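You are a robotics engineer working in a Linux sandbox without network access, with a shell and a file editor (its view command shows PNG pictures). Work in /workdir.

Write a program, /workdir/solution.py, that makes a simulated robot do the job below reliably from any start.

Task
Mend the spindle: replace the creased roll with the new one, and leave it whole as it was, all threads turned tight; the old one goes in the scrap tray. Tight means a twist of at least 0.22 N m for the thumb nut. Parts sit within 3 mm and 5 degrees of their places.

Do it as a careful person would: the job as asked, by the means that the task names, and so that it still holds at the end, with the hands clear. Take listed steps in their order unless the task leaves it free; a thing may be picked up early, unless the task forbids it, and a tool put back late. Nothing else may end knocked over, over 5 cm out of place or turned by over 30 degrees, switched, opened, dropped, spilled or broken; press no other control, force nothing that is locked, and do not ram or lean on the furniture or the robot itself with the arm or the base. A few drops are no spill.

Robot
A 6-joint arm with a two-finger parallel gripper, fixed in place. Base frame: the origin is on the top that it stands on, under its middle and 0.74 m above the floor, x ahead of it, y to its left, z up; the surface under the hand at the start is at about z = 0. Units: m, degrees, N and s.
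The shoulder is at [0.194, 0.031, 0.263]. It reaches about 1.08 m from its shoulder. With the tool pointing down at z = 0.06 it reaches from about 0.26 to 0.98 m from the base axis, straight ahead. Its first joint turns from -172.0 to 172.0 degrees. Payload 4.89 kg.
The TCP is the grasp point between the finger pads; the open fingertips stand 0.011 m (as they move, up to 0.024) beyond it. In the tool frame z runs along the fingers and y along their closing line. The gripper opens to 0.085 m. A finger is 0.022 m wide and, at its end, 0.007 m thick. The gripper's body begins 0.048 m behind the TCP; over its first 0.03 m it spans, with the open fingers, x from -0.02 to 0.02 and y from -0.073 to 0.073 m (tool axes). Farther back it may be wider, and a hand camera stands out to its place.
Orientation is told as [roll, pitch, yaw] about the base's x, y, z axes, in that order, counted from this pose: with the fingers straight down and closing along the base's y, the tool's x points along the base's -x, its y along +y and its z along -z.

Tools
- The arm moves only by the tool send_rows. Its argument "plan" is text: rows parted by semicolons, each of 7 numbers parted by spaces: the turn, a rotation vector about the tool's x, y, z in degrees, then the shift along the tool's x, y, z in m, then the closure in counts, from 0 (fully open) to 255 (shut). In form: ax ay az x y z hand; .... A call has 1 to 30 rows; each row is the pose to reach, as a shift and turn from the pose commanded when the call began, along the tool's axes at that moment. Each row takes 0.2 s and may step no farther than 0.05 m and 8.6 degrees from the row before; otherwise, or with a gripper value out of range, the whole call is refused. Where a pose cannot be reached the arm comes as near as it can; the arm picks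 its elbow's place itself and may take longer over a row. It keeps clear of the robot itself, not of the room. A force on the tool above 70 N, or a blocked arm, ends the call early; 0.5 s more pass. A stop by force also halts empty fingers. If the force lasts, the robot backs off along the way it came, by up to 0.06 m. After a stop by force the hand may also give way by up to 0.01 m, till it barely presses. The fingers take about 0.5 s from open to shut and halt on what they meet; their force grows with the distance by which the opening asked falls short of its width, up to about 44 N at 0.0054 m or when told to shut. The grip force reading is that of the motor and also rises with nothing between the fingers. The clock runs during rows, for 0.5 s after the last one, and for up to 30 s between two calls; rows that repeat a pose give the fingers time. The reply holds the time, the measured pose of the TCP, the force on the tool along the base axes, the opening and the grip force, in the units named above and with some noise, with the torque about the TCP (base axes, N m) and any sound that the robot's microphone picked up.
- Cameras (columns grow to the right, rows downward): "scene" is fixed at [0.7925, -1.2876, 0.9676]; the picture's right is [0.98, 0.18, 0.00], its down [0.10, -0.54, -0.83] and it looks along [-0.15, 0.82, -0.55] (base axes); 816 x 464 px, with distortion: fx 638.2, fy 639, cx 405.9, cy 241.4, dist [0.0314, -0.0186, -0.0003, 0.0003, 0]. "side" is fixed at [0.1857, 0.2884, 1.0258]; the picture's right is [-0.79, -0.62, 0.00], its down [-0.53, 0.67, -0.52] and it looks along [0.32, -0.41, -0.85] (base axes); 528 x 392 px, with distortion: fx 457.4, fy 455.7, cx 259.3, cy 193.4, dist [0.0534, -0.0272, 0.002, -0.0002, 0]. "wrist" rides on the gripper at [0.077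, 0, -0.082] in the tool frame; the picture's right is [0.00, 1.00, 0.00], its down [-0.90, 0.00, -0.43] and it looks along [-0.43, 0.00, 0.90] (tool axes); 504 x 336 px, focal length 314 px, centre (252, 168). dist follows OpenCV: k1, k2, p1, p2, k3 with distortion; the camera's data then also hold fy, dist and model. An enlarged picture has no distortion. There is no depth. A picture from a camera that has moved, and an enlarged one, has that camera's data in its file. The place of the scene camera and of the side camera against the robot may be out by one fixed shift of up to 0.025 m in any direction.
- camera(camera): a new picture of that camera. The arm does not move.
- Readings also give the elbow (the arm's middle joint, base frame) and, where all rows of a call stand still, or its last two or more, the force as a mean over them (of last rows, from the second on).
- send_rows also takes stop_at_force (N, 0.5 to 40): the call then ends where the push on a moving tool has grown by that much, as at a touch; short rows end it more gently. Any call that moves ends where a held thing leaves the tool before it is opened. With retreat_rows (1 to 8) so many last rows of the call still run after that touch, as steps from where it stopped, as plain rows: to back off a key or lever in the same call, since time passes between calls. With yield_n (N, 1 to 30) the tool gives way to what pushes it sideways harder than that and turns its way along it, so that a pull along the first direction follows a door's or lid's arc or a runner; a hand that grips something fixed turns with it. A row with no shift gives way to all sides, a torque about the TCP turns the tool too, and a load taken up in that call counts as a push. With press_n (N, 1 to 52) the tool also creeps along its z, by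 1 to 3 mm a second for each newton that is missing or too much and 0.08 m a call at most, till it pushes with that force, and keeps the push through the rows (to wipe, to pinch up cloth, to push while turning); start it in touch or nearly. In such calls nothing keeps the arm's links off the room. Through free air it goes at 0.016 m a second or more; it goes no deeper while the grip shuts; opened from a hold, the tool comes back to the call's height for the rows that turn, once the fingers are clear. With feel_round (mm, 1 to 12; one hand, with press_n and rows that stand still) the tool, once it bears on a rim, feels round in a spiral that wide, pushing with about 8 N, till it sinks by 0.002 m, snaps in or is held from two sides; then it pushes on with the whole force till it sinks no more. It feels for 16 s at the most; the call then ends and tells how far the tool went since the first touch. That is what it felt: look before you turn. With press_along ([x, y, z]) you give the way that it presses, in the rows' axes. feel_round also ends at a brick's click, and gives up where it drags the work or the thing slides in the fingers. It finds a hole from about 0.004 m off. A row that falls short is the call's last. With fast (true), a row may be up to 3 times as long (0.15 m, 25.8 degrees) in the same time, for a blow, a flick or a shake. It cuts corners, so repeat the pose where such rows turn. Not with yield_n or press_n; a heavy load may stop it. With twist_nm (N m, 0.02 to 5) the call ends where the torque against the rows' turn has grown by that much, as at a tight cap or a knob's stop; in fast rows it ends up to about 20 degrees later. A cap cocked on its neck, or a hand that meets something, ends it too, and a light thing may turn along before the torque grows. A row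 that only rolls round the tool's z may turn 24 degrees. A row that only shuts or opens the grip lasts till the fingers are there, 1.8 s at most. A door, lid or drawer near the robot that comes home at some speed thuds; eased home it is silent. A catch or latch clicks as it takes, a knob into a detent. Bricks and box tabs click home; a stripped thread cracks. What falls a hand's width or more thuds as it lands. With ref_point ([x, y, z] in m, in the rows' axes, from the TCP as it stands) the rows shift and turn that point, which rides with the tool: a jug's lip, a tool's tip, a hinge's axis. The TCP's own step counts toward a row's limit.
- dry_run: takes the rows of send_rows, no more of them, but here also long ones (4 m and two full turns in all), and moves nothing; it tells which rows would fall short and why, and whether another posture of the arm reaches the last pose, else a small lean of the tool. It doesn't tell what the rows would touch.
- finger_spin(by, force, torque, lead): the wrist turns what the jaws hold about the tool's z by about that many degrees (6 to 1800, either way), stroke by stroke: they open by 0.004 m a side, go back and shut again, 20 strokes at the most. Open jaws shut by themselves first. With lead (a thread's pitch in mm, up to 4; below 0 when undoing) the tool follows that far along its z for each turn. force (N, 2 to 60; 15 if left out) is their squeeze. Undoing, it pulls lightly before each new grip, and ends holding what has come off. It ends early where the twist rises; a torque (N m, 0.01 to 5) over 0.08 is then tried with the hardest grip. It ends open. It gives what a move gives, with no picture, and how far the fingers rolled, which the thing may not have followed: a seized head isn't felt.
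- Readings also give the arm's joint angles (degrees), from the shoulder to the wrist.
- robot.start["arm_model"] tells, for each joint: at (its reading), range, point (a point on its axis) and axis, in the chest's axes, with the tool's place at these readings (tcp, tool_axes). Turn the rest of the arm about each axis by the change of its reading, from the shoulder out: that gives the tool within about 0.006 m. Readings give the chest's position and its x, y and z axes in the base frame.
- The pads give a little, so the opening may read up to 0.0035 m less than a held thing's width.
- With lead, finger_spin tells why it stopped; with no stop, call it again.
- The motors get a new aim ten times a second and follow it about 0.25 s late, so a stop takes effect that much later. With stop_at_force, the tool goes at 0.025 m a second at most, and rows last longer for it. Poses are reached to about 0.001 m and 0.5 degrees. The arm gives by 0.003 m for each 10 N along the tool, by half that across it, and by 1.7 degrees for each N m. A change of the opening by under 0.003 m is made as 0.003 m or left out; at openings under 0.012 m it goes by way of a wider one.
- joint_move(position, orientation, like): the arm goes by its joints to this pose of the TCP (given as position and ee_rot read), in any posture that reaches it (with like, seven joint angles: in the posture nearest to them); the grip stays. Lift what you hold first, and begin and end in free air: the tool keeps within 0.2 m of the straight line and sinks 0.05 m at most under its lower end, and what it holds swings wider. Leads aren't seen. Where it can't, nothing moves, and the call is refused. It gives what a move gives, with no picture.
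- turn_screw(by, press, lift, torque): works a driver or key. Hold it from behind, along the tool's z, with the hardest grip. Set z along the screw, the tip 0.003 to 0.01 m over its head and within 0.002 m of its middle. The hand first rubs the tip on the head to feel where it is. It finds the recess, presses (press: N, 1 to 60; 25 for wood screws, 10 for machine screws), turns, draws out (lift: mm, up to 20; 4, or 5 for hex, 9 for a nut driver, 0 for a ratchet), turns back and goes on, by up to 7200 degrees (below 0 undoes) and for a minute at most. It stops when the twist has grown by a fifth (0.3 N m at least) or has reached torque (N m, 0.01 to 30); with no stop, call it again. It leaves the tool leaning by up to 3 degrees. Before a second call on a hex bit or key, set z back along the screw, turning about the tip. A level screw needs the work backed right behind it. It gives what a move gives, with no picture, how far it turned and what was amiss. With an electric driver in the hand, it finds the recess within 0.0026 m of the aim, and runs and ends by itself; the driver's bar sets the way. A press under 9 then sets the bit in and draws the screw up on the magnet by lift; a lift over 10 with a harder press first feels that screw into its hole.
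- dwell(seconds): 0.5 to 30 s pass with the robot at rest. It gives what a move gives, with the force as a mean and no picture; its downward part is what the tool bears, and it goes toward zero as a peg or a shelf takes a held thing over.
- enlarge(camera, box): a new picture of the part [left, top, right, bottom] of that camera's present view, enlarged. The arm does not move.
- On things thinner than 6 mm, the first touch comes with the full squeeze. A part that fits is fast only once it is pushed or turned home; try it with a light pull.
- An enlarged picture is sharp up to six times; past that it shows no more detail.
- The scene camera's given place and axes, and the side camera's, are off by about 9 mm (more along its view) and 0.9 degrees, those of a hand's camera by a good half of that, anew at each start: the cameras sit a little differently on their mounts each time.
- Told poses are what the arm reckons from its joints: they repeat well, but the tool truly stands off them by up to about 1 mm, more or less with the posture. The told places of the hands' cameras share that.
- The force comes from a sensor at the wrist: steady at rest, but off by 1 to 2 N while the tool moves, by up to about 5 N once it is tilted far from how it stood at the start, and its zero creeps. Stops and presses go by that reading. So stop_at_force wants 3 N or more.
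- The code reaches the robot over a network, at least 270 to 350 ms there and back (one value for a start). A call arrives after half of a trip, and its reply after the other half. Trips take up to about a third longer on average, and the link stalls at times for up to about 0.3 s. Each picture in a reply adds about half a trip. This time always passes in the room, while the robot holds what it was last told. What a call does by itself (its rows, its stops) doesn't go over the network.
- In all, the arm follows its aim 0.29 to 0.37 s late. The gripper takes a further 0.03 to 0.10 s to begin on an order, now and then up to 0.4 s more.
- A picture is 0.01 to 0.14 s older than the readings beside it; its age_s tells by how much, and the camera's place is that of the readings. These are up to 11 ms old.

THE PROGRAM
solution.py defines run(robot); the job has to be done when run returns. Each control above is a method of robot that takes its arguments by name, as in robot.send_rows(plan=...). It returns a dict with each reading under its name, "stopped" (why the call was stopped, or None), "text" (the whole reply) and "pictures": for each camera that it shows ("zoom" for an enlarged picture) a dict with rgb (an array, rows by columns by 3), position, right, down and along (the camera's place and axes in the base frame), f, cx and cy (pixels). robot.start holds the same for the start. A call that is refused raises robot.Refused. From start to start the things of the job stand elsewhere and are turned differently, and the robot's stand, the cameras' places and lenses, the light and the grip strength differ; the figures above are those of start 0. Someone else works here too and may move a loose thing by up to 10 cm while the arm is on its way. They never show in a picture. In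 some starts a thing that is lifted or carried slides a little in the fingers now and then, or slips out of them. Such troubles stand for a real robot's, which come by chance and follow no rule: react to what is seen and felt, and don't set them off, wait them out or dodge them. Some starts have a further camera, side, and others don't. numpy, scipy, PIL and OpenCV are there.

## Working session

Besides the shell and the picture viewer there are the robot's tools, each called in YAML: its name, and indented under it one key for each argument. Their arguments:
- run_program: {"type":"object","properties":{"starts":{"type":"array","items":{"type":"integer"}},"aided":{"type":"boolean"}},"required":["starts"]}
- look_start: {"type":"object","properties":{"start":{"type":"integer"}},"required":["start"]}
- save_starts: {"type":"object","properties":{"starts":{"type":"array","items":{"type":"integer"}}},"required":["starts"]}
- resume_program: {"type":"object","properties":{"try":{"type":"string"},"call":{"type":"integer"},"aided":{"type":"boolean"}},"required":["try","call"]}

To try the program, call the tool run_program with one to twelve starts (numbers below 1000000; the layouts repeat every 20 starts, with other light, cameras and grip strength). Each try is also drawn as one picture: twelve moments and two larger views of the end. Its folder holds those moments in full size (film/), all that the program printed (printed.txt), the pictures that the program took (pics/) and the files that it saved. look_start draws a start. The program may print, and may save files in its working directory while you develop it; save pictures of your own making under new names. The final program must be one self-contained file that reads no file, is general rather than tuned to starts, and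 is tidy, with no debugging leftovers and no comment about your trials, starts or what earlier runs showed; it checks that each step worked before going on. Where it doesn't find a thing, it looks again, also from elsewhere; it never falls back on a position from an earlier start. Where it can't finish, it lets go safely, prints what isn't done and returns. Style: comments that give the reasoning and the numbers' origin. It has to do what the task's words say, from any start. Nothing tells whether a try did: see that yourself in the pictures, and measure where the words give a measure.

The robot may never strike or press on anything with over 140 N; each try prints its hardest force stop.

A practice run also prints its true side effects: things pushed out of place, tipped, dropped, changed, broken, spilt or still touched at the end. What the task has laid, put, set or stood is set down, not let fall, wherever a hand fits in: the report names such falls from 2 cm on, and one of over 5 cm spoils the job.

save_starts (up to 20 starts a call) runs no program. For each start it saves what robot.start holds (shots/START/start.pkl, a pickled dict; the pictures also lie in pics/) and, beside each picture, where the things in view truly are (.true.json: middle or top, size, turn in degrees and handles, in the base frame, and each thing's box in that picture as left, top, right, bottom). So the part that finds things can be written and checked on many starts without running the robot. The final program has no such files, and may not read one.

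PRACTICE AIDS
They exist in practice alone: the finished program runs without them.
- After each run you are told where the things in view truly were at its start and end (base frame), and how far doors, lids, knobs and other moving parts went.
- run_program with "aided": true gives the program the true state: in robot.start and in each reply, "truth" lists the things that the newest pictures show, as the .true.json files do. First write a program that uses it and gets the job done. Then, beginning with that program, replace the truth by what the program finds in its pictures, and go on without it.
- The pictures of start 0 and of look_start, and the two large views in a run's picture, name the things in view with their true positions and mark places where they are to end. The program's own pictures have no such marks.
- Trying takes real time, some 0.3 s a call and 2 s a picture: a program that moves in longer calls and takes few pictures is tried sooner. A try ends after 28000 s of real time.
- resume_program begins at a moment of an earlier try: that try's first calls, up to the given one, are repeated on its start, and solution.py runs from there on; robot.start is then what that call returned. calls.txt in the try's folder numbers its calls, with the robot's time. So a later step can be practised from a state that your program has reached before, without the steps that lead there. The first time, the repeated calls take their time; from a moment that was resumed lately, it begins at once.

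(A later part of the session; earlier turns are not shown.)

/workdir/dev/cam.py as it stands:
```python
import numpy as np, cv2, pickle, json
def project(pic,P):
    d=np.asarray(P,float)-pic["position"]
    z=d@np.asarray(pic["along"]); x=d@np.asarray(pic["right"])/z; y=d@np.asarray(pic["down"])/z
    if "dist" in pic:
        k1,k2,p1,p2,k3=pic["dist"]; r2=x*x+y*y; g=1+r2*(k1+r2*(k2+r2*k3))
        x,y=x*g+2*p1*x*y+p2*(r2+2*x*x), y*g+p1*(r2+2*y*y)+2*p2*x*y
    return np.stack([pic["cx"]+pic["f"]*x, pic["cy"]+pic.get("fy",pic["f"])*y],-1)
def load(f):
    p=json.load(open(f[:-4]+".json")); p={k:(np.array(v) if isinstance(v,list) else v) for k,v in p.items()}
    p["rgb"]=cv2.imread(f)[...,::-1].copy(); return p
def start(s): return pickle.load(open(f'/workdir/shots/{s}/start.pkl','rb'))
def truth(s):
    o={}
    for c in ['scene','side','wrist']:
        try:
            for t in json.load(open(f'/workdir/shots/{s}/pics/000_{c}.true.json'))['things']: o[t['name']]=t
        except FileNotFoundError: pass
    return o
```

View /workdir/m.png

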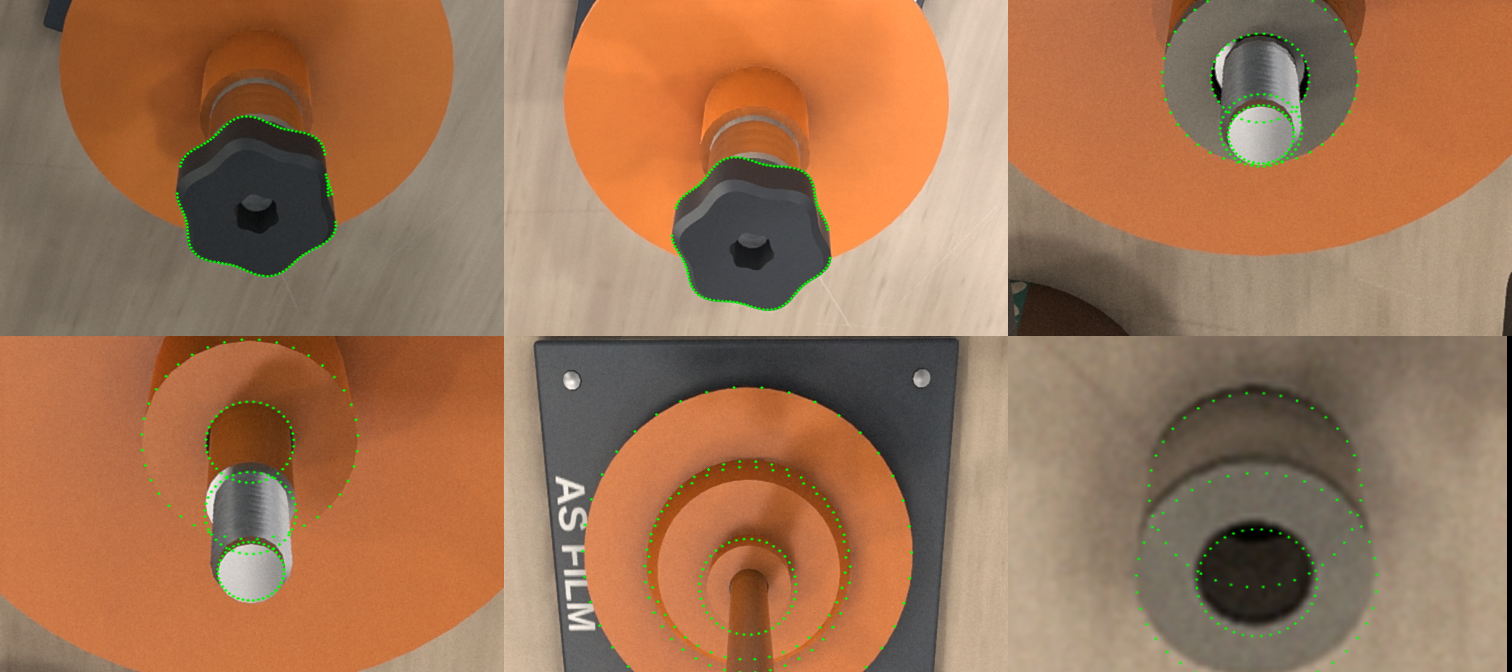

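```bash
cd /workdir; cat > dev/a_head.py <<'EOF'
"""Replace the creased roll on the film spindle.

The stack, from the base up, is: lower flange, roll, upper flange, brake sleeve, thumb nut.
The top three are taken off and parked on bare table, the rolls are exchanged, and the stack is
rebuilt. Loose things may be moved or may shift in the fingers, so each is looked at just before
it is gripped, while it is held, and after it is let go.

Units: m, degrees, N. A part's "foot" is the middle of its underside.
"""
from collections import namedtuple
from dataclasses import dataclass

import cv2
import numpy as np
from scipy.spatial.transform import Rotation

# ---------------------------------------------------------------------------------------------
# The parts. Radii and heights were measured in calibrated close-up pictures and by touch.
# ---------------------------------------------------------------------------------------------

# An edge that shows in pictures. Where the wall under it faces the camera, the outline is that
# wall's lower edge (`bottom`). `lobes` is the depth of the thumb nut's six waves.
Rim = namedtuple("Rim", "radius top bottom lobes", defaults=(0.0,))

# A ring on a part's face, from above, that has (or must not have) a colour of View.colours.
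Band = namedtuple("Band", "inner outer colour wanted")


@dataclass(frozen=True)
class Shape:
    radius: float       # overall
    height: float
    seat: float         # height of its foot in the finished stack
    face: float         # height over the foot of the face by which it is found
    rims: tuple
    bands: tuple
    width: float        # the gripper's reading when it is held
    grip: tuple         # the TCP from the foot: ahead, to the left, up
    lean: float = 0.0   # of the hand, about the closing line, when it is held upright


# The small parts are held from above, with the fingertips 6 to 8 mm over whatever is under them.
NUT = Shape(0.020, 0.024, seat=0.200, face=0.017, width=0.0385, grip=(0, 0, 0.030),
            rims=(Rim(0.01875, 0.022, 0.011, 0.00125),),
            bands=(Band(0.007, 0.016, "black", True), Band(0.027, 0.034, "black", False)))
SLEEVE = Shape(0.013, 0.024, seat=0.176, face=0.024, width=0.026, grip=(0, 0, 0.030),
               rims=(Rim(0.013, 0.024, 0.024), Rim(0.0065, 0.024, 0.024)),
               bands=(Band(0.008, 0.012, "orange", False), Band(0.015, 0.019, "black", False)))
FLANGE = Shape(0.060, 0.047, seat=0.129, face=0.021, width=0.032, grip=(0, 0, 0.050),
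               rims=(Rim(0.0597, 0.021, 0.016), Rim(0.016, 0.047, 0.047),
                     Rim(0.0065, 0.047, 0.047)),
               bands=(Band(0.035, 0.056, "orange", True), Band(0.065, 0.080, "orange", False)))
# A roll is wider than the jaws open, so it is pinched by its 14 mm wall. The rod stands 71 mm
# over a seated roll, just where an upright hand has its knuckles; leant back by 35 degrees about
# the closing line, the hand passes beside the rod and the pads still lie along the wall.
ROLL = Shape(0.052, 0.120, seat=0.025, face=0.120, width=0.0167, grip=(-0.0065, 0.0435, 0.123),
             lean=35.0,
             rims=(Rim(0.041, 0.120, 0.120), Rim(0.0378, 0.120, 0.120), Rim(0.052, 0.120, 0.120)),
             bands=(Band(0.043, 0.050, "wood", False), Band(0.043, 0.050, "orange", False)))

ROD_TOP = 0.216
ROD_RADIUS = 0.006
PLATE_RADIUS = 0.106     # half the diagonal of the spindle's 0.15 m base plate
TRAY_HALF = 0.085        # outside; it is 0.164 m square inside
TRAY_FLOOR = 0.004
TRAY_RIM = 0.036
LEAFLET_TOP = 0.265      # the tallest thing on the table
PITCH_MM = 1.5           # M10 thread, about six turns long
NUT_START = 0.209        # the nut's foot where it rests on the thread's first turn
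TIGHT = 0.22             # N m, from the task

TRAVEL_Z = 0.31          # the fingertips, 0.024 m under the TCP, clear everything
CARRY_Z = ROD_TOP + 0.012    # for the foot of a carried part
UP = np.array([0.0, 0.0, 1.0])


class Unfinished(Exception):
    """The job cannot go on; the message tells why."""


class Lost(Exception):
    """The held part has left the fingers."""


def turned(yaw, vector):
    """A vector given as (ahead, left, up) of a hand with this yaw, in the base axes."""
    return Rotation.from_euler("z", yaw, degrees=True).apply(np.asarray(vector, float))


def at(place, z):
    return np.array([place[0], place[1], z])


def apart(a, b):
    return float(np.hypot(a[0] - b[0], a[1] - b[1]))


def bearing(place):
    return float(np.degrees(np.arctan2(place[1], place[0])))


def nearest_angle(angle, to):
    return to + (angle - to + 180.0) % 360.0 - 180.0


EOF
cat > dev/b_arm.py <<'EOF'
# ---------------------------------------------------------------------------------------------
# The arm
# ---------------------------------------------------------------------------------------------

FULL_OPEN = 0.085


def tool_axes(angles):
    """The tool's axes (columns) for [roll, pitch, yaw]."""
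    return Rotation.from_euler("xyz", angles, degrees=True).as_matrix() @ np.diag([-1.0, 1, -1])


def hand_axes(yaw, lean):
    """The tool's axes when it points `lean` degrees from straight down, toward `yaw`."""
    return tool_axes([0.0, -lean, yaw])


def fingertip(opening):
    """How far the fingertips stand beyond the TCP (found by touching the table)."""
    return float(np.interp(opening, [0.014, 0.026, 0.039, 0.055, 0.085],
                           [0.0244, 0.0237, 0.0225, 0.020, 0.011]))


class Arm:
    """Moves in the base frame on top of the robot's tool-relative rows."""

    def __init__(self, robot):
        self.robot = robot
        self.state = robot.start
        self.closure = 0
        self.held_width = None     # while a part is held, every move checks that it still is

    @property
    def position(self):
        return np.array(self.state["position"], float)

    @property
    def angles(self):
        """[roll, pitch, yaw], the yaw unwound as the last joint really stands."""
        roll, pitch, yaw = self.state["ee_rot"]
        joints = self.state["joint angles"]
        return np.array([roll, pitch, nearest_angle(yaw, joints[0] - joints[-1])])

    @property
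    def axes(self):
        return tool_axes(self.state["ee_rot"])

    @property
    def opening(self):
        return self.state["opening"]

    def note(self, reply):
        """Keeps a reply's readings; tells whether the call was stopped early."""
        self.state = reply
        if self.held_width is not None and self.opening < 0.5 * self.held_width:
            self.held_width = None
            raise Lost
        return bool(reply["stopped"])

    def plan(self, poses):
        """Rows for poses given as (position, tool axes)."""
        here, axes = self.position, self.axes
        rows = []
        for position, goal in poses:
            turn = Rotation.from_matrix(axes.T @ goal).as_rotvec(degrees=True)
            shift = axes.T @ (position - here)
            rows.append(" ".join(f"{v:.5f}" for v in (*turn, *shift)) + f" {self.closure}")
        return "; ".join(rows)

    def send(self, poses, **options):
        return self.note(self.robot.send_rows(plan=self.plan(poses), **options))

    def stand(self, rows=2, **options):
        return self.send([(self.position, self.axes)] * rows, **options)

    def move(self, position, yaw=None, lean=None):
        """A straight move through free air, eased in and out."""
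        goal = np.array([0.0, self.angles[1] if lean is None else -lean,
                         self.angles[2] if yaw is None else yaw])
        # A leg of 0.6 m and 120 degrees fits the 30 rows of one call.
        legs = int(max(np.linalg.norm(position - self.position) / 0.6,
                       np.linalg.norm(goal - self.angles) / 120)) + 1
        for left in range(legs, 0, -1):
            way, turn = (position - self.position) / left, (goal - self.angles) / left
            # The easing's middle steps are pi/2 times the mean: under 0.04 m and 7.9 degrees.
            count = int(max(np.linalg.norm(way) / 0.025, np.linalg.norm(turn) / 5)) + 2
            shares = 0.5 - 0.5 * np.cos(np.pi * np.arange(1, count + 1) / count)
            if self.send([(self.position + s * way, tool_axes(self.angles + s * turn))
                          for s in shares]):
                raise Unfinished(f"the arm was stopped on its way ({self.state['stopped']})")

    def settle(self, position, yaw, lean):
        """Moves, then trims: one move alone ends up to 1 mm and 0.5 degrees off."""
        for _ in range(4):
            self.move(position, yaw, lean)
            if (np.linalg.norm(position - self.position) < 0.0004
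                    and np.abs(self.angles - [0, -lean, yaw]).max() < 0.35):
                break

    def travel(self, position, yaw, lean=0.0, over=TRAVEL_Z):
        """Up to the height `over`, across, and down to the position."""
        if self.position[2] < over - 0.003:
            self.move(at(self.position, over))
        across = at(position, max(over, position[2]))
        self.move(across, yaw, lean)
        if position[2] < across[2] - 0.001:
            self.move(position, yaw, lean)

    def feel(self, z, force, step=0.002):
        """Straight up or down to the height z; True if a touch of `force` ended it sooner.

        A stop takes effect 0.3 s late, so steps of 2 mm (10 mm/s) keep a touch near 10 N.
        """
        while True:
            rise = z - self.position[2]
            count = int(abs(rise) / step) + 1
            poses = [(self.position + UP * rise * (k + 1) / count, self.axes)
                     for k in range(min(count, 30))]
            if self.send(poses, stop_at_force=force):
                return True
            if count <= 30:
                return False

    def open(self, width=FULL_OPEN):
        self.held_width = None
        self.closure = int(round(255 * (1 - min(width, FULL_OPEN) / FULL_OPEN)))
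        self.stand()

    def shut(self):
        self.closure = 255
        self.stand(3)

    def reaches(self, position, yaw, lean):
        reply = self.robot.dry_run(plan=self.plan([(position, hand_axes(yaw, lean))]))
        return "every row is in reach" in reply["text"]


EOF
cat > dev/c_see.py <<'EOF'
# ---------------------------------------------------------------------------------------------
# Pictures
# ---------------------------------------------------------------------------------------------

def tints(rgb):
    """log(R/G), log(G/B) and log G: a colour cast or a shadow only shifts these."""
    log = np.log(rgb + 4.0)
    return log[..., 0] - log[..., 1], log[..., 1] - log[..., 2], log[..., 1]


def wood_colour(picture):
    """The table's colour, which fills most of a picture and serves as its white balance."""
    rgb = cv2.blur(picture["rgb"].astype(np.float32), (5, 5))[::3, ::3].reshape(-1, 3)
    red, yellow, light = tints(rgb)
    fair = (light > np.log(60)) & (rgb[:, 0] < 250)
    wood = fair & (red > 0.03) & (red < 0.32) & (yellow > 0.05) & (yellow < 0.38)
    for _ in range(4):
        if not wood.any():
            return np.median(rgb, axis=0)
        colour = np.median(rgb[wood], axis=0)
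        middle = np.median(red[wood]), np.median(yellow[wood])
        wood = fair & (np.hypot(red - middle[0], yellow - middle[1]) < 0.05)
    return colour


class View:
    """A picture with its camera. `mount` corrects the told camera: a shift and a turn (rad)."""

    def __init__(self, picture, wood=None, mount=(0,) * 6):
        self.picture = picture
        self.rgb = picture["rgb"].astype(np.float32)
        self.seen = np.ones(self.rgb.shape[:2], np.float32)
        told = np.column_stack([picture["right"], picture["down"], picture["along"]])
        self.told = Rotation.from_matrix(told).as_matrix()
        self.remount(np.asarray(mount, float))
        self.colours = self.classify(wood_colour(picture) if wood is None else wood)

    def remount(self, mount):
        self.eye = np.asarray(self.picture["position"]) + self.told @ mount[:3]
        self.axes = self.told @ Rotation.from_rotvec(mount[3:]).as_matrix()

    def classify(self, wood):
        """Colour masks. Against the wood, the flanges are redder by 0.45 and yellower by 0.6,
        the tray is less so by 0.15 and 0.18, and the nut has a third of its brightness."""
        rgb = cv2.GaussianBlur(self.rgb, (0, 0), 1.0)
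        red, yellow, light = (a - b for a, b in zip(tints(rgb), tints(wood)))
        glare = rgb[..., 0] > 246      # overexposed wood loses its red first
        masks = {
            "orange": (red > 0.2) & (yellow > 0.27) & (light > -1.0),
            "black": (light < -0.7) & (red + yellow < -0.05),
            "grey": (red + yellow < -0.17) & (light > -1.0) & ~glare,
            "wood": ((np.abs(red) < 0.06) & (np.abs(yellow) < 0.08) & (light > -0.7)
                     | glare & (yellow < 0.1)),
        }
        return {name: mask.astype(np.float32) for name, mask in masks.items()}

    def project(self, points):
        """Pixel indices of points in the base frame."""
        local = (np.asarray(points, float) - self.eye) @ self.axes
        depth = np.maximum(local[..., 2], 1e-4)
        x, y = local[..., 0] / depth, local[..., 1] / depth
        if "dist" in self.picture:
            k1, k2, p1, p2, k3 = self.picture["dist"]
            x, y = np.clip(x, -1.2, 1.2), np.clip(y, -1.2, 1.2)    # keep the polynomial tame
            r2 = x * x + y * y
            gain = 1 + r2 * (k1 + r2 * (k2 + r2 * k3))
            x, y = (x * gain + 2 * p1 * x * y + p2 * (r2 + 2 * x * x),
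                    y * gain + 2 * p2 * x * y + p1 * (r2 + 2 * y * y))
        f = self.picture["f"]
        return np.stack([self.picture["cx"] - 0.5 + f * x,
                         self.picture["cy"] - 0.5 + self.picture.get("fy", f) * y], axis=-1)

    def pixel_size(self, point):
        return float(np.linalg.norm(point - self.eye)) / self.picture["f"]

    def hide(self, points):
        """Marks what lies behind the convex body with these corners as not seen."""
        pixels = np.clip(self.project(points), -2e4, 2e4).astype(np.int32)
        cv2.fillConvexPoly(self.seen, cv2.convexHull(pixels), 0.0)

    def hide_fingers(self, arm):
        tip, inside = fingertip(arm.opening), arm.opening / 2
        # Sections of a finger: distance from its tip, half its width, its thickness.
        sections = ((-0.001, 0.012, 0.010), (0.015, 0.013, 0.018), (0.060, 0.022, 0.050))
        for side in (-1, 1):
            corners = np.array([(x, side * y, tip - back) for back, half, thick in sections
                                for x in (-half, half) for y in (inside - 0.0005, inside + thick)])
            self.hide(arm.position + corners @ arm.axes.T)


def sample(image, pixels):
    pixels = np.clip(pixels, -9, 9999).astype(np.float32)
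    return cv2.remap(image, pixels[..., 0], pixels[..., 1], cv2.INTER_LINEAR)


def level_grid(middle, half, cell):
    """Points of a level square; rows run along y, columns along x."""
    steps = np.arange(-int(half / cell), int(half / cell) + 1) * cell
    x, y = np.meshgrid(middle[0] + steps, middle[1] + steps)
    return np.dstack([x, y, np.full_like(x, middle[2])])


def mean_over(kernel, image, seen):
    """The mean of the seen part of an image under a kernel, and how much of it is seen."""
    kernel = (kernel / np.abs(kernel).sum()).astype(np.float32)
    share = cv2.filter2D(seen, -1, np.abs(kernel), borderType=cv2.BORDER_CONSTANT)
    total = cv2.filter2D(image * seen, -1, kernel, borderType=cv2.BORDER_CONSTANT)
    return total / np.maximum(share, 0.05), share


def peaks(score, grid, least):
    """(score, place) of the local maxima over `least`, best first."""
    tops = (score >= cv2.dilate(score, np.ones((15, 15), np.uint8))) & (score > least)
    found = [(float(score[i, j]), grid[i, j]) for i, j in zip(*np.nonzero(tops))]
    return sorted(found, key=lambda peak: -peak[0])[:12]


def spot(view, shape, foot, half, least=0.3):
    """Where an upright part may stand within `half` of a foot position: (score, foot), best first.

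    The picture is redrawn as the part's face would look from straight above. The score is the
    share of the face's rims that have an edge along them, times the share of right colours.
    """
    middle = foot + UP * shape.face
    cell = max(view.pixel_size(middle), shape.radius / 40, half / 350)
    grid = level_grid(middle, half + shape.radius + 0.02, cell)
    pixels = view.project(grid)
    seen = cv2.erode((sample(view.seen, pixels) > 0.99).astype(np.float32), np.ones((3, 3)))
    local = level_grid(np.zeros(3), shape.radius + 0.022, cell)
    radius, angle = np.hypot(local[..., 0], local[..., 1]), np.arctan2(local[..., 1], local[..., 0])

    score = np.ones_like(seen)
    for band in shape.bands:
        ring = (radius >= band.inner - cell / 4) & (radius <= band.outer + cell / 4)
        share, visible = mean_over(ring, sample(view.colours[band.colour], pixels), seen)
        score *= (share if band.wanted else 1 - share) * (visible > 0.55)

    rims = [rim.radius for rim in shape.rims if rim.top == shape.face]
    if rims:
        blur = 0.6 * cell / view.pixel_size(middle)
        flat = sample(cv2.GaussianBlur(view.rgb, (0, 0), blur), pixels)
        gx, gy = (cv2.Sobel(flat, -1, dx, 1 - dx) / 8 for dx in (1, 0))
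        # Doubled edge angles ignore which side is brighter; 3 grey levels a cell are grain.
        strength = (gx * gx + gy * gy).sum(axis=2) + 3 * 3.0 ** 2
        rings = sum(np.exp(-((radius - r) / cell) ** 2) / r for r in rims)
        along = 0
        for field, wave in (((gx * gx - gy * gy).sum(axis=2), np.cos(2 * angle)),
                            ((2 * gx * gy).sum(axis=2), np.sin(2 * angle))):
            along = along + (2 / np.pi) * mean_over(rings * wave, field / strength, seen)[0]
        score *= np.clip(along, 0, 1)
    return [(value, place - UP * shape.face) for value, place in peaks(score, grid, least)
            if np.abs(place - middle).max() <= half]


def spot_tray(view, place, half, least=0.5):
    """Where the tray may be: (score, middle, yaw), best first. It is a grey square on wood."""
    cell = 0.004
    grid = level_grid(at(place, TRAY_RIM / 2), half + 0.16, cell)
    pixels = view.project(grid)
    seen = (sample(view.seen, pixels) > 0.99).astype(np.float32)
    grey, wood = (sample(view.colours[name], pixels) for name in ("grey", "wood"))
    local = level_grid(np.zeros(3), 0.17, cell)
    yaws = np.arange(0.0, 90.0, 6.0)
    scores = []
    for yaw in yaws:
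        out = np.maximum(np.abs(local @ turned(yaw, [1, 0, 0])),
                         np.abs(local @ turned(yaw, [0, 1, 0])))
        # Only the outer part of the floor counts: a roll may stand in the middle.
        inside, visible = mean_over((out < TRAY_HALF) & (out > 0.045), grey, seen)
        around, _ = mean_over((out > TRAY_HALF) & (out < TRAY_HALF + 0.03), wood, seen)
        scores.append(inside * around * (visible > 0.5))
    best = np.max(scores, axis=0)
    turn = np.dstack([grid[..., :2], yaws[np.argmax(scores, axis=0)]])
    return [(value, at(found, TRAY_FLOOR), found[2]) for value, found in peaks(best, turn, least)
            if apart(found, place) <= half]


@dataclass
class Body:
    """A part's pose: its foot, and its axes as columns."""
    shape: Shape
    foot: np.ndarray
    axes: np.ndarray

    def shifted(self, change, frame):
        """After a shift and a turn (rad) about its face's middle, both along `frame`."""
        axes = Rotation.from_rotvec(frame @ change[3:]).as_matrix() @ self.axes
        face = self.foot + self.shape.face * self.axes[:, 2] + frame @ change[:3]
        return Body(self.shape, face - self.shape.face * axes[:, 2], axes)

    def outline(self, eye):
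        """Points of its rims as seen from `eye`, and the rims' directions, in its own axes."""
        angle = np.linspace(0, 2 * np.pi, 90, endpoint=False)
        eye = self.axes.T @ (eye - self.foot)
        points, directions = [], []
        for rim in self.shape.rims:
            radius = rim.radius + rim.lobes * np.cos(6 * angle)
            ring = np.column_stack([radius * np.cos(angle), radius * np.sin(angle),
                                    np.full_like(angle, rim.top)])
            along = np.roll(ring, -1, axis=0) - np.roll(ring, 1, axis=0)
            ring[((eye - ring) * np.cross(along, UP)).sum(axis=1) > 0, 2] = rim.bottom
            points.append(ring)
            directions.append(along)
        return np.vstack(points), np.vstack(directions)

    def place(self, points):
        return self.foot + points @ self.axes.T


def upright(shape, foot, spin=0.0):
    return Body(shape, np.array(foot, float),
                Rotation.from_euler("z", spin, degrees=True).as_matrix())


def find_edges(view, image, body, reach):
    """For each rim point, the strongest edge within `reach` (m) across the rim.

    Returns the points that have one, the edges' pixels and normals, and the count of points seen.
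    """
    points, directions = body.outline(view.eye)
    pixels = view.project(body.place(points))
    along = view.project(body.place(points + 0.01 * directions)) - pixels
    normals = along[:, ::-1] * [1, -1] / np.linalg.norm(along, axis=1, keepdims=True)
    span = max(1.5, reach / view.pixel_size(body.foot + UP * body.shape.face))
    steps = np.arange(-span - 1, span + 1.01, 0.5)
    lines = pixels[:, None] + normals[:, None] * steps[:, None]
    profiles = np.atleast_3d(sample(image, lines))
    slope = np.linalg.norm(profiles[:, 2:] - profiles[:, :-2], axis=2)
    best = slope[:, 1:-1].argmax(axis=1) + 1
    before, peak, after = (slope[np.arange(len(best)), best + k] for k in (-1, 0, 1))
    offset = steps[best + 1] + 0.25 * (before - after) / np.minimum(before + after - 2 * peak, -1e-6)
    seen = sample(view.seen, lines).min(axis=1) > 0.99
    good = seen & (peak >= before) & (peak >= after) & (peak > 3)
    return points[good], (pixels + normals * offset[:, None])[good], normals[good], seen.sum()


Fit = namedtuple("Fit", "bodies mount support")
LEVEL = np.array([0.02, 0.02, 0, 0, 0, 0.3])    # slack of a part that stands at a known height


def fit(views, bodies, slack, reaches, frame=np.eye(3), mount=None, colour=None):
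    """Moves the bodies until their rims lie on the pictures' edges.

    `slack` is how far each may plausibly shift and turn along `frame` (0 holds it). With `mount`,
    the camera's mounting is fitted too. With `colour`, only that mask's edges count. `support`
    is the share of the seen rim points that end within 0.35 mm or 0.7 px of an edge.
    """
    images = [cv2.GaussianBlur(255 * view.colours[colour] if colour else view.rgb, (0, 0),
                               float(np.clip(view.picture["f"] / 600, 0.8, 1.6))) for view in views]
    mount_slack = np.repeat([0.01, 0.015], 3) * (mount is not None)
    slack = np.concatenate([mount_slack, np.tile(slack, len(bodies))])
    values = np.zeros_like(slack)
    if mount is not None:
        values[:6] = mount
    free = np.flatnonzero(slack)

    def posed(values):
        if mount is not None:
            for view in views:
                view.remount(values[:6])
        return [body.shifted(change, frame)
                for body, change in zip(bodies, values[6:].reshape(-1, 6))]

    def misses(values):
        moved = posed(values)
        return np.concatenate([
            ((view.project(moved[k].place(points)) - pixels) * normals).sum(axis=1) / unit
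            for view, k, unit, points, pixels, normals, _ in edges])

    for reach in reaches:
        edges = []
        for k, body in enumerate(posed(values)):
            for view, image in zip(views, images):
                unit = max(0.7, 0.00035 / view.pixel_size(body.foot + UP * body.shape.face))
                edges.append((view, k, unit, *find_edges(view, image, body, reach)))
        for _ in range(3):     # Gauss-Newton, with Cauchy weights against hidden and false edges
            miss = misses(values)
            weight = 1 / (1 + (miss / max(0.6, reach / 0.002)) ** 2)
            slopes = np.column_stack([(misses(values + 1e-3 * slack * axis) - miss) / 1e-3
                                      for axis in np.eye(len(slack))[free]])
            step = np.linalg.solve(slopes.T @ (weight[:, None] * slopes) + np.eye(len(free)),
                                   -slopes.T @ (weight * miss) - values[free] / slack[free])
            values[free] += step * slack[free]
    support = (np.abs(misses(values)) < 1).sum() / max(30, sum(edge[-1] for edge in edges))
    return Fit(posed(values), values[:6], float(support))


def measure(view, shape, foot, slack=LEVEL):
    """The exact pose of an upright part that was spotted at `foot`, and its support."""
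    spins = (0, 20, 40) if shape is NUT else (0,)     # its lobes repeat every 60 degrees
    slack = slack * [1, 1, 1, 1, 1, shape is NUT]
    reaches = (0.0015, 0.001, 0.001) if shape is ROLL else (0.003, 0.002, 0.001, 0.001)
    best = max((fit([view], [upright(shape, foot, spin)], slack, reaches) for spin in spins),
               key=lambda result: result.support)
    return best.bodies[0], best.support


EOF
cat > dev/t1.py <<'EOF'
import sys,glob,time; sys.path.insert(0,'/workdir/dev')
from cam import load,truth,start
exec(open('dev/a_head.py').read()+open('dev/b_arm.py').read()+open('dev/c_see.py').read())
f=lambda L,c:[(round(x[0],2),int(apart(x[1],c)*1000)) for x in L[:3]]
for s in range(20):
    d=start(s); T=truth(s); c=np.array(T['thumb nut']['centre']); o=[]
    for cam in ('scene','side'):
        v=View(d['pictures'][cam]); o.append(f(spot(v,FLANGE,at([0,0],FLANGE.seat),0.95,0.08),c))
    v=View(d['pictures']['scene']); t=T['film scrap']['top']
    print(s,*o,'tray',f(spot_tray(v,c,0.6,0.3),t))
EOF
time python3 dev/t1.py
```

```text
0 [(0.63, 42), (0.11, 144), (0.08, 92)] [(0.59, 13)] tray [(0.78, 32), (0.42, 726), (0.31, 310)]
1 [(0.65, 34), (0.11, 98)] [(0.65, 15), (0.16, 66)] tray [(0.69, 42), (0.48, 710)]
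2 [(0.66, 17), (0.12, 152), (0.1, 127)] [(0.47, 20), (0.12, 203)] tray [(0.74, 28), (0.52, 645), (0.34, 592)]
3 [(0.52, 31), (0.1, 72)] [(0.49, 25)] tray [(0.66, 35), (0.5, 586)]
4 [(0.66, 22), (0.08, 111), (0.08, 195)] [(0.68, 8), (0.1, 107)] tray [(0.73, 41), (0.49, 787), (0.3, 704)]
5 [(0.67, 32), (0.09, 88)] [(0.62, 7)] tray [(0.8, 33), (0.4, 625), (0.39, 73)]
6 [(0.64, 37), (0.08, 144)] [(0.66, 8), (0.08, 120)] tray [(0.79, 33), (0.54, 796), (0.35, 835)]
7 [(0.59, 33)] [(0.51, 15), (0.16, 66)] tray [(0.73, 19), (0.48, 751)]
8 [(0.65, 20), (0.16, 83), (0.09, 224)] [(0.62, 29), (0.16, 65), (0.09, 269)] tray [(0.87, 17), (0.52, 738)]
9 [(0.7, 25), (0.12, 160), (0.1, 166)] [(0.56, 27), (0.1, 205), (0.09, 206)] tray [(0.76, 23), (0.44, 733), (0.37, 766)]
10 [(0.64, 12), (0.08, 156)] [(0.54, 24)] tray [(0.8, 9), (0.46, 778)]
11 [(0.7, 35), (0.08, 130), (0.08, 176)] [(0.69, 11), (0.13, 203)] tray [(0.76, 28), (0.41, 339), (0.4, 725)]
12 [(0.7, 14)] [(0.63, 15)] tray [(0.68, 40)]
13 [(0.7, 33), (0.09, 154)] [(0.68, 21), (0.08, 231)] tray [(0.83, 23), (0.39, 693), (0.38, 509)]
14 [(0.64, 11)] [(0.5, 2)] tray [(0.84, 3)]
15 [(0.68, 15), (0.13, 77)] [(0.61, 33)] tray [(0.88, 25), (0.37, 466), (0.36, 707)]
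16 [(0.56, 18), (0.13, 82), (0.09, 76)] [(0.51, 20), (0.09, 175)] tray [(0.81, 19), (0.51, 656)]
17 [(0.7, 35), (0.11, 77), (0.09, 228)] [(0.63, 25), (0.14, 84)] tray [(0.78, 48), (0.54, 730)]
18 [(0.69, 32), (0.09, 143)] [(0.68, 21), (0.09, 156)] tray [(0.84, 18), (0.45, 711)]
19 [(0.59, 14), (0.16, 80)] [(0.3, 13)] tray [(0.8, 22), (0.37, 563), (0.32, 603)]
real	0m12.699s
user	0m12.516s
sys	0m0.536s
```

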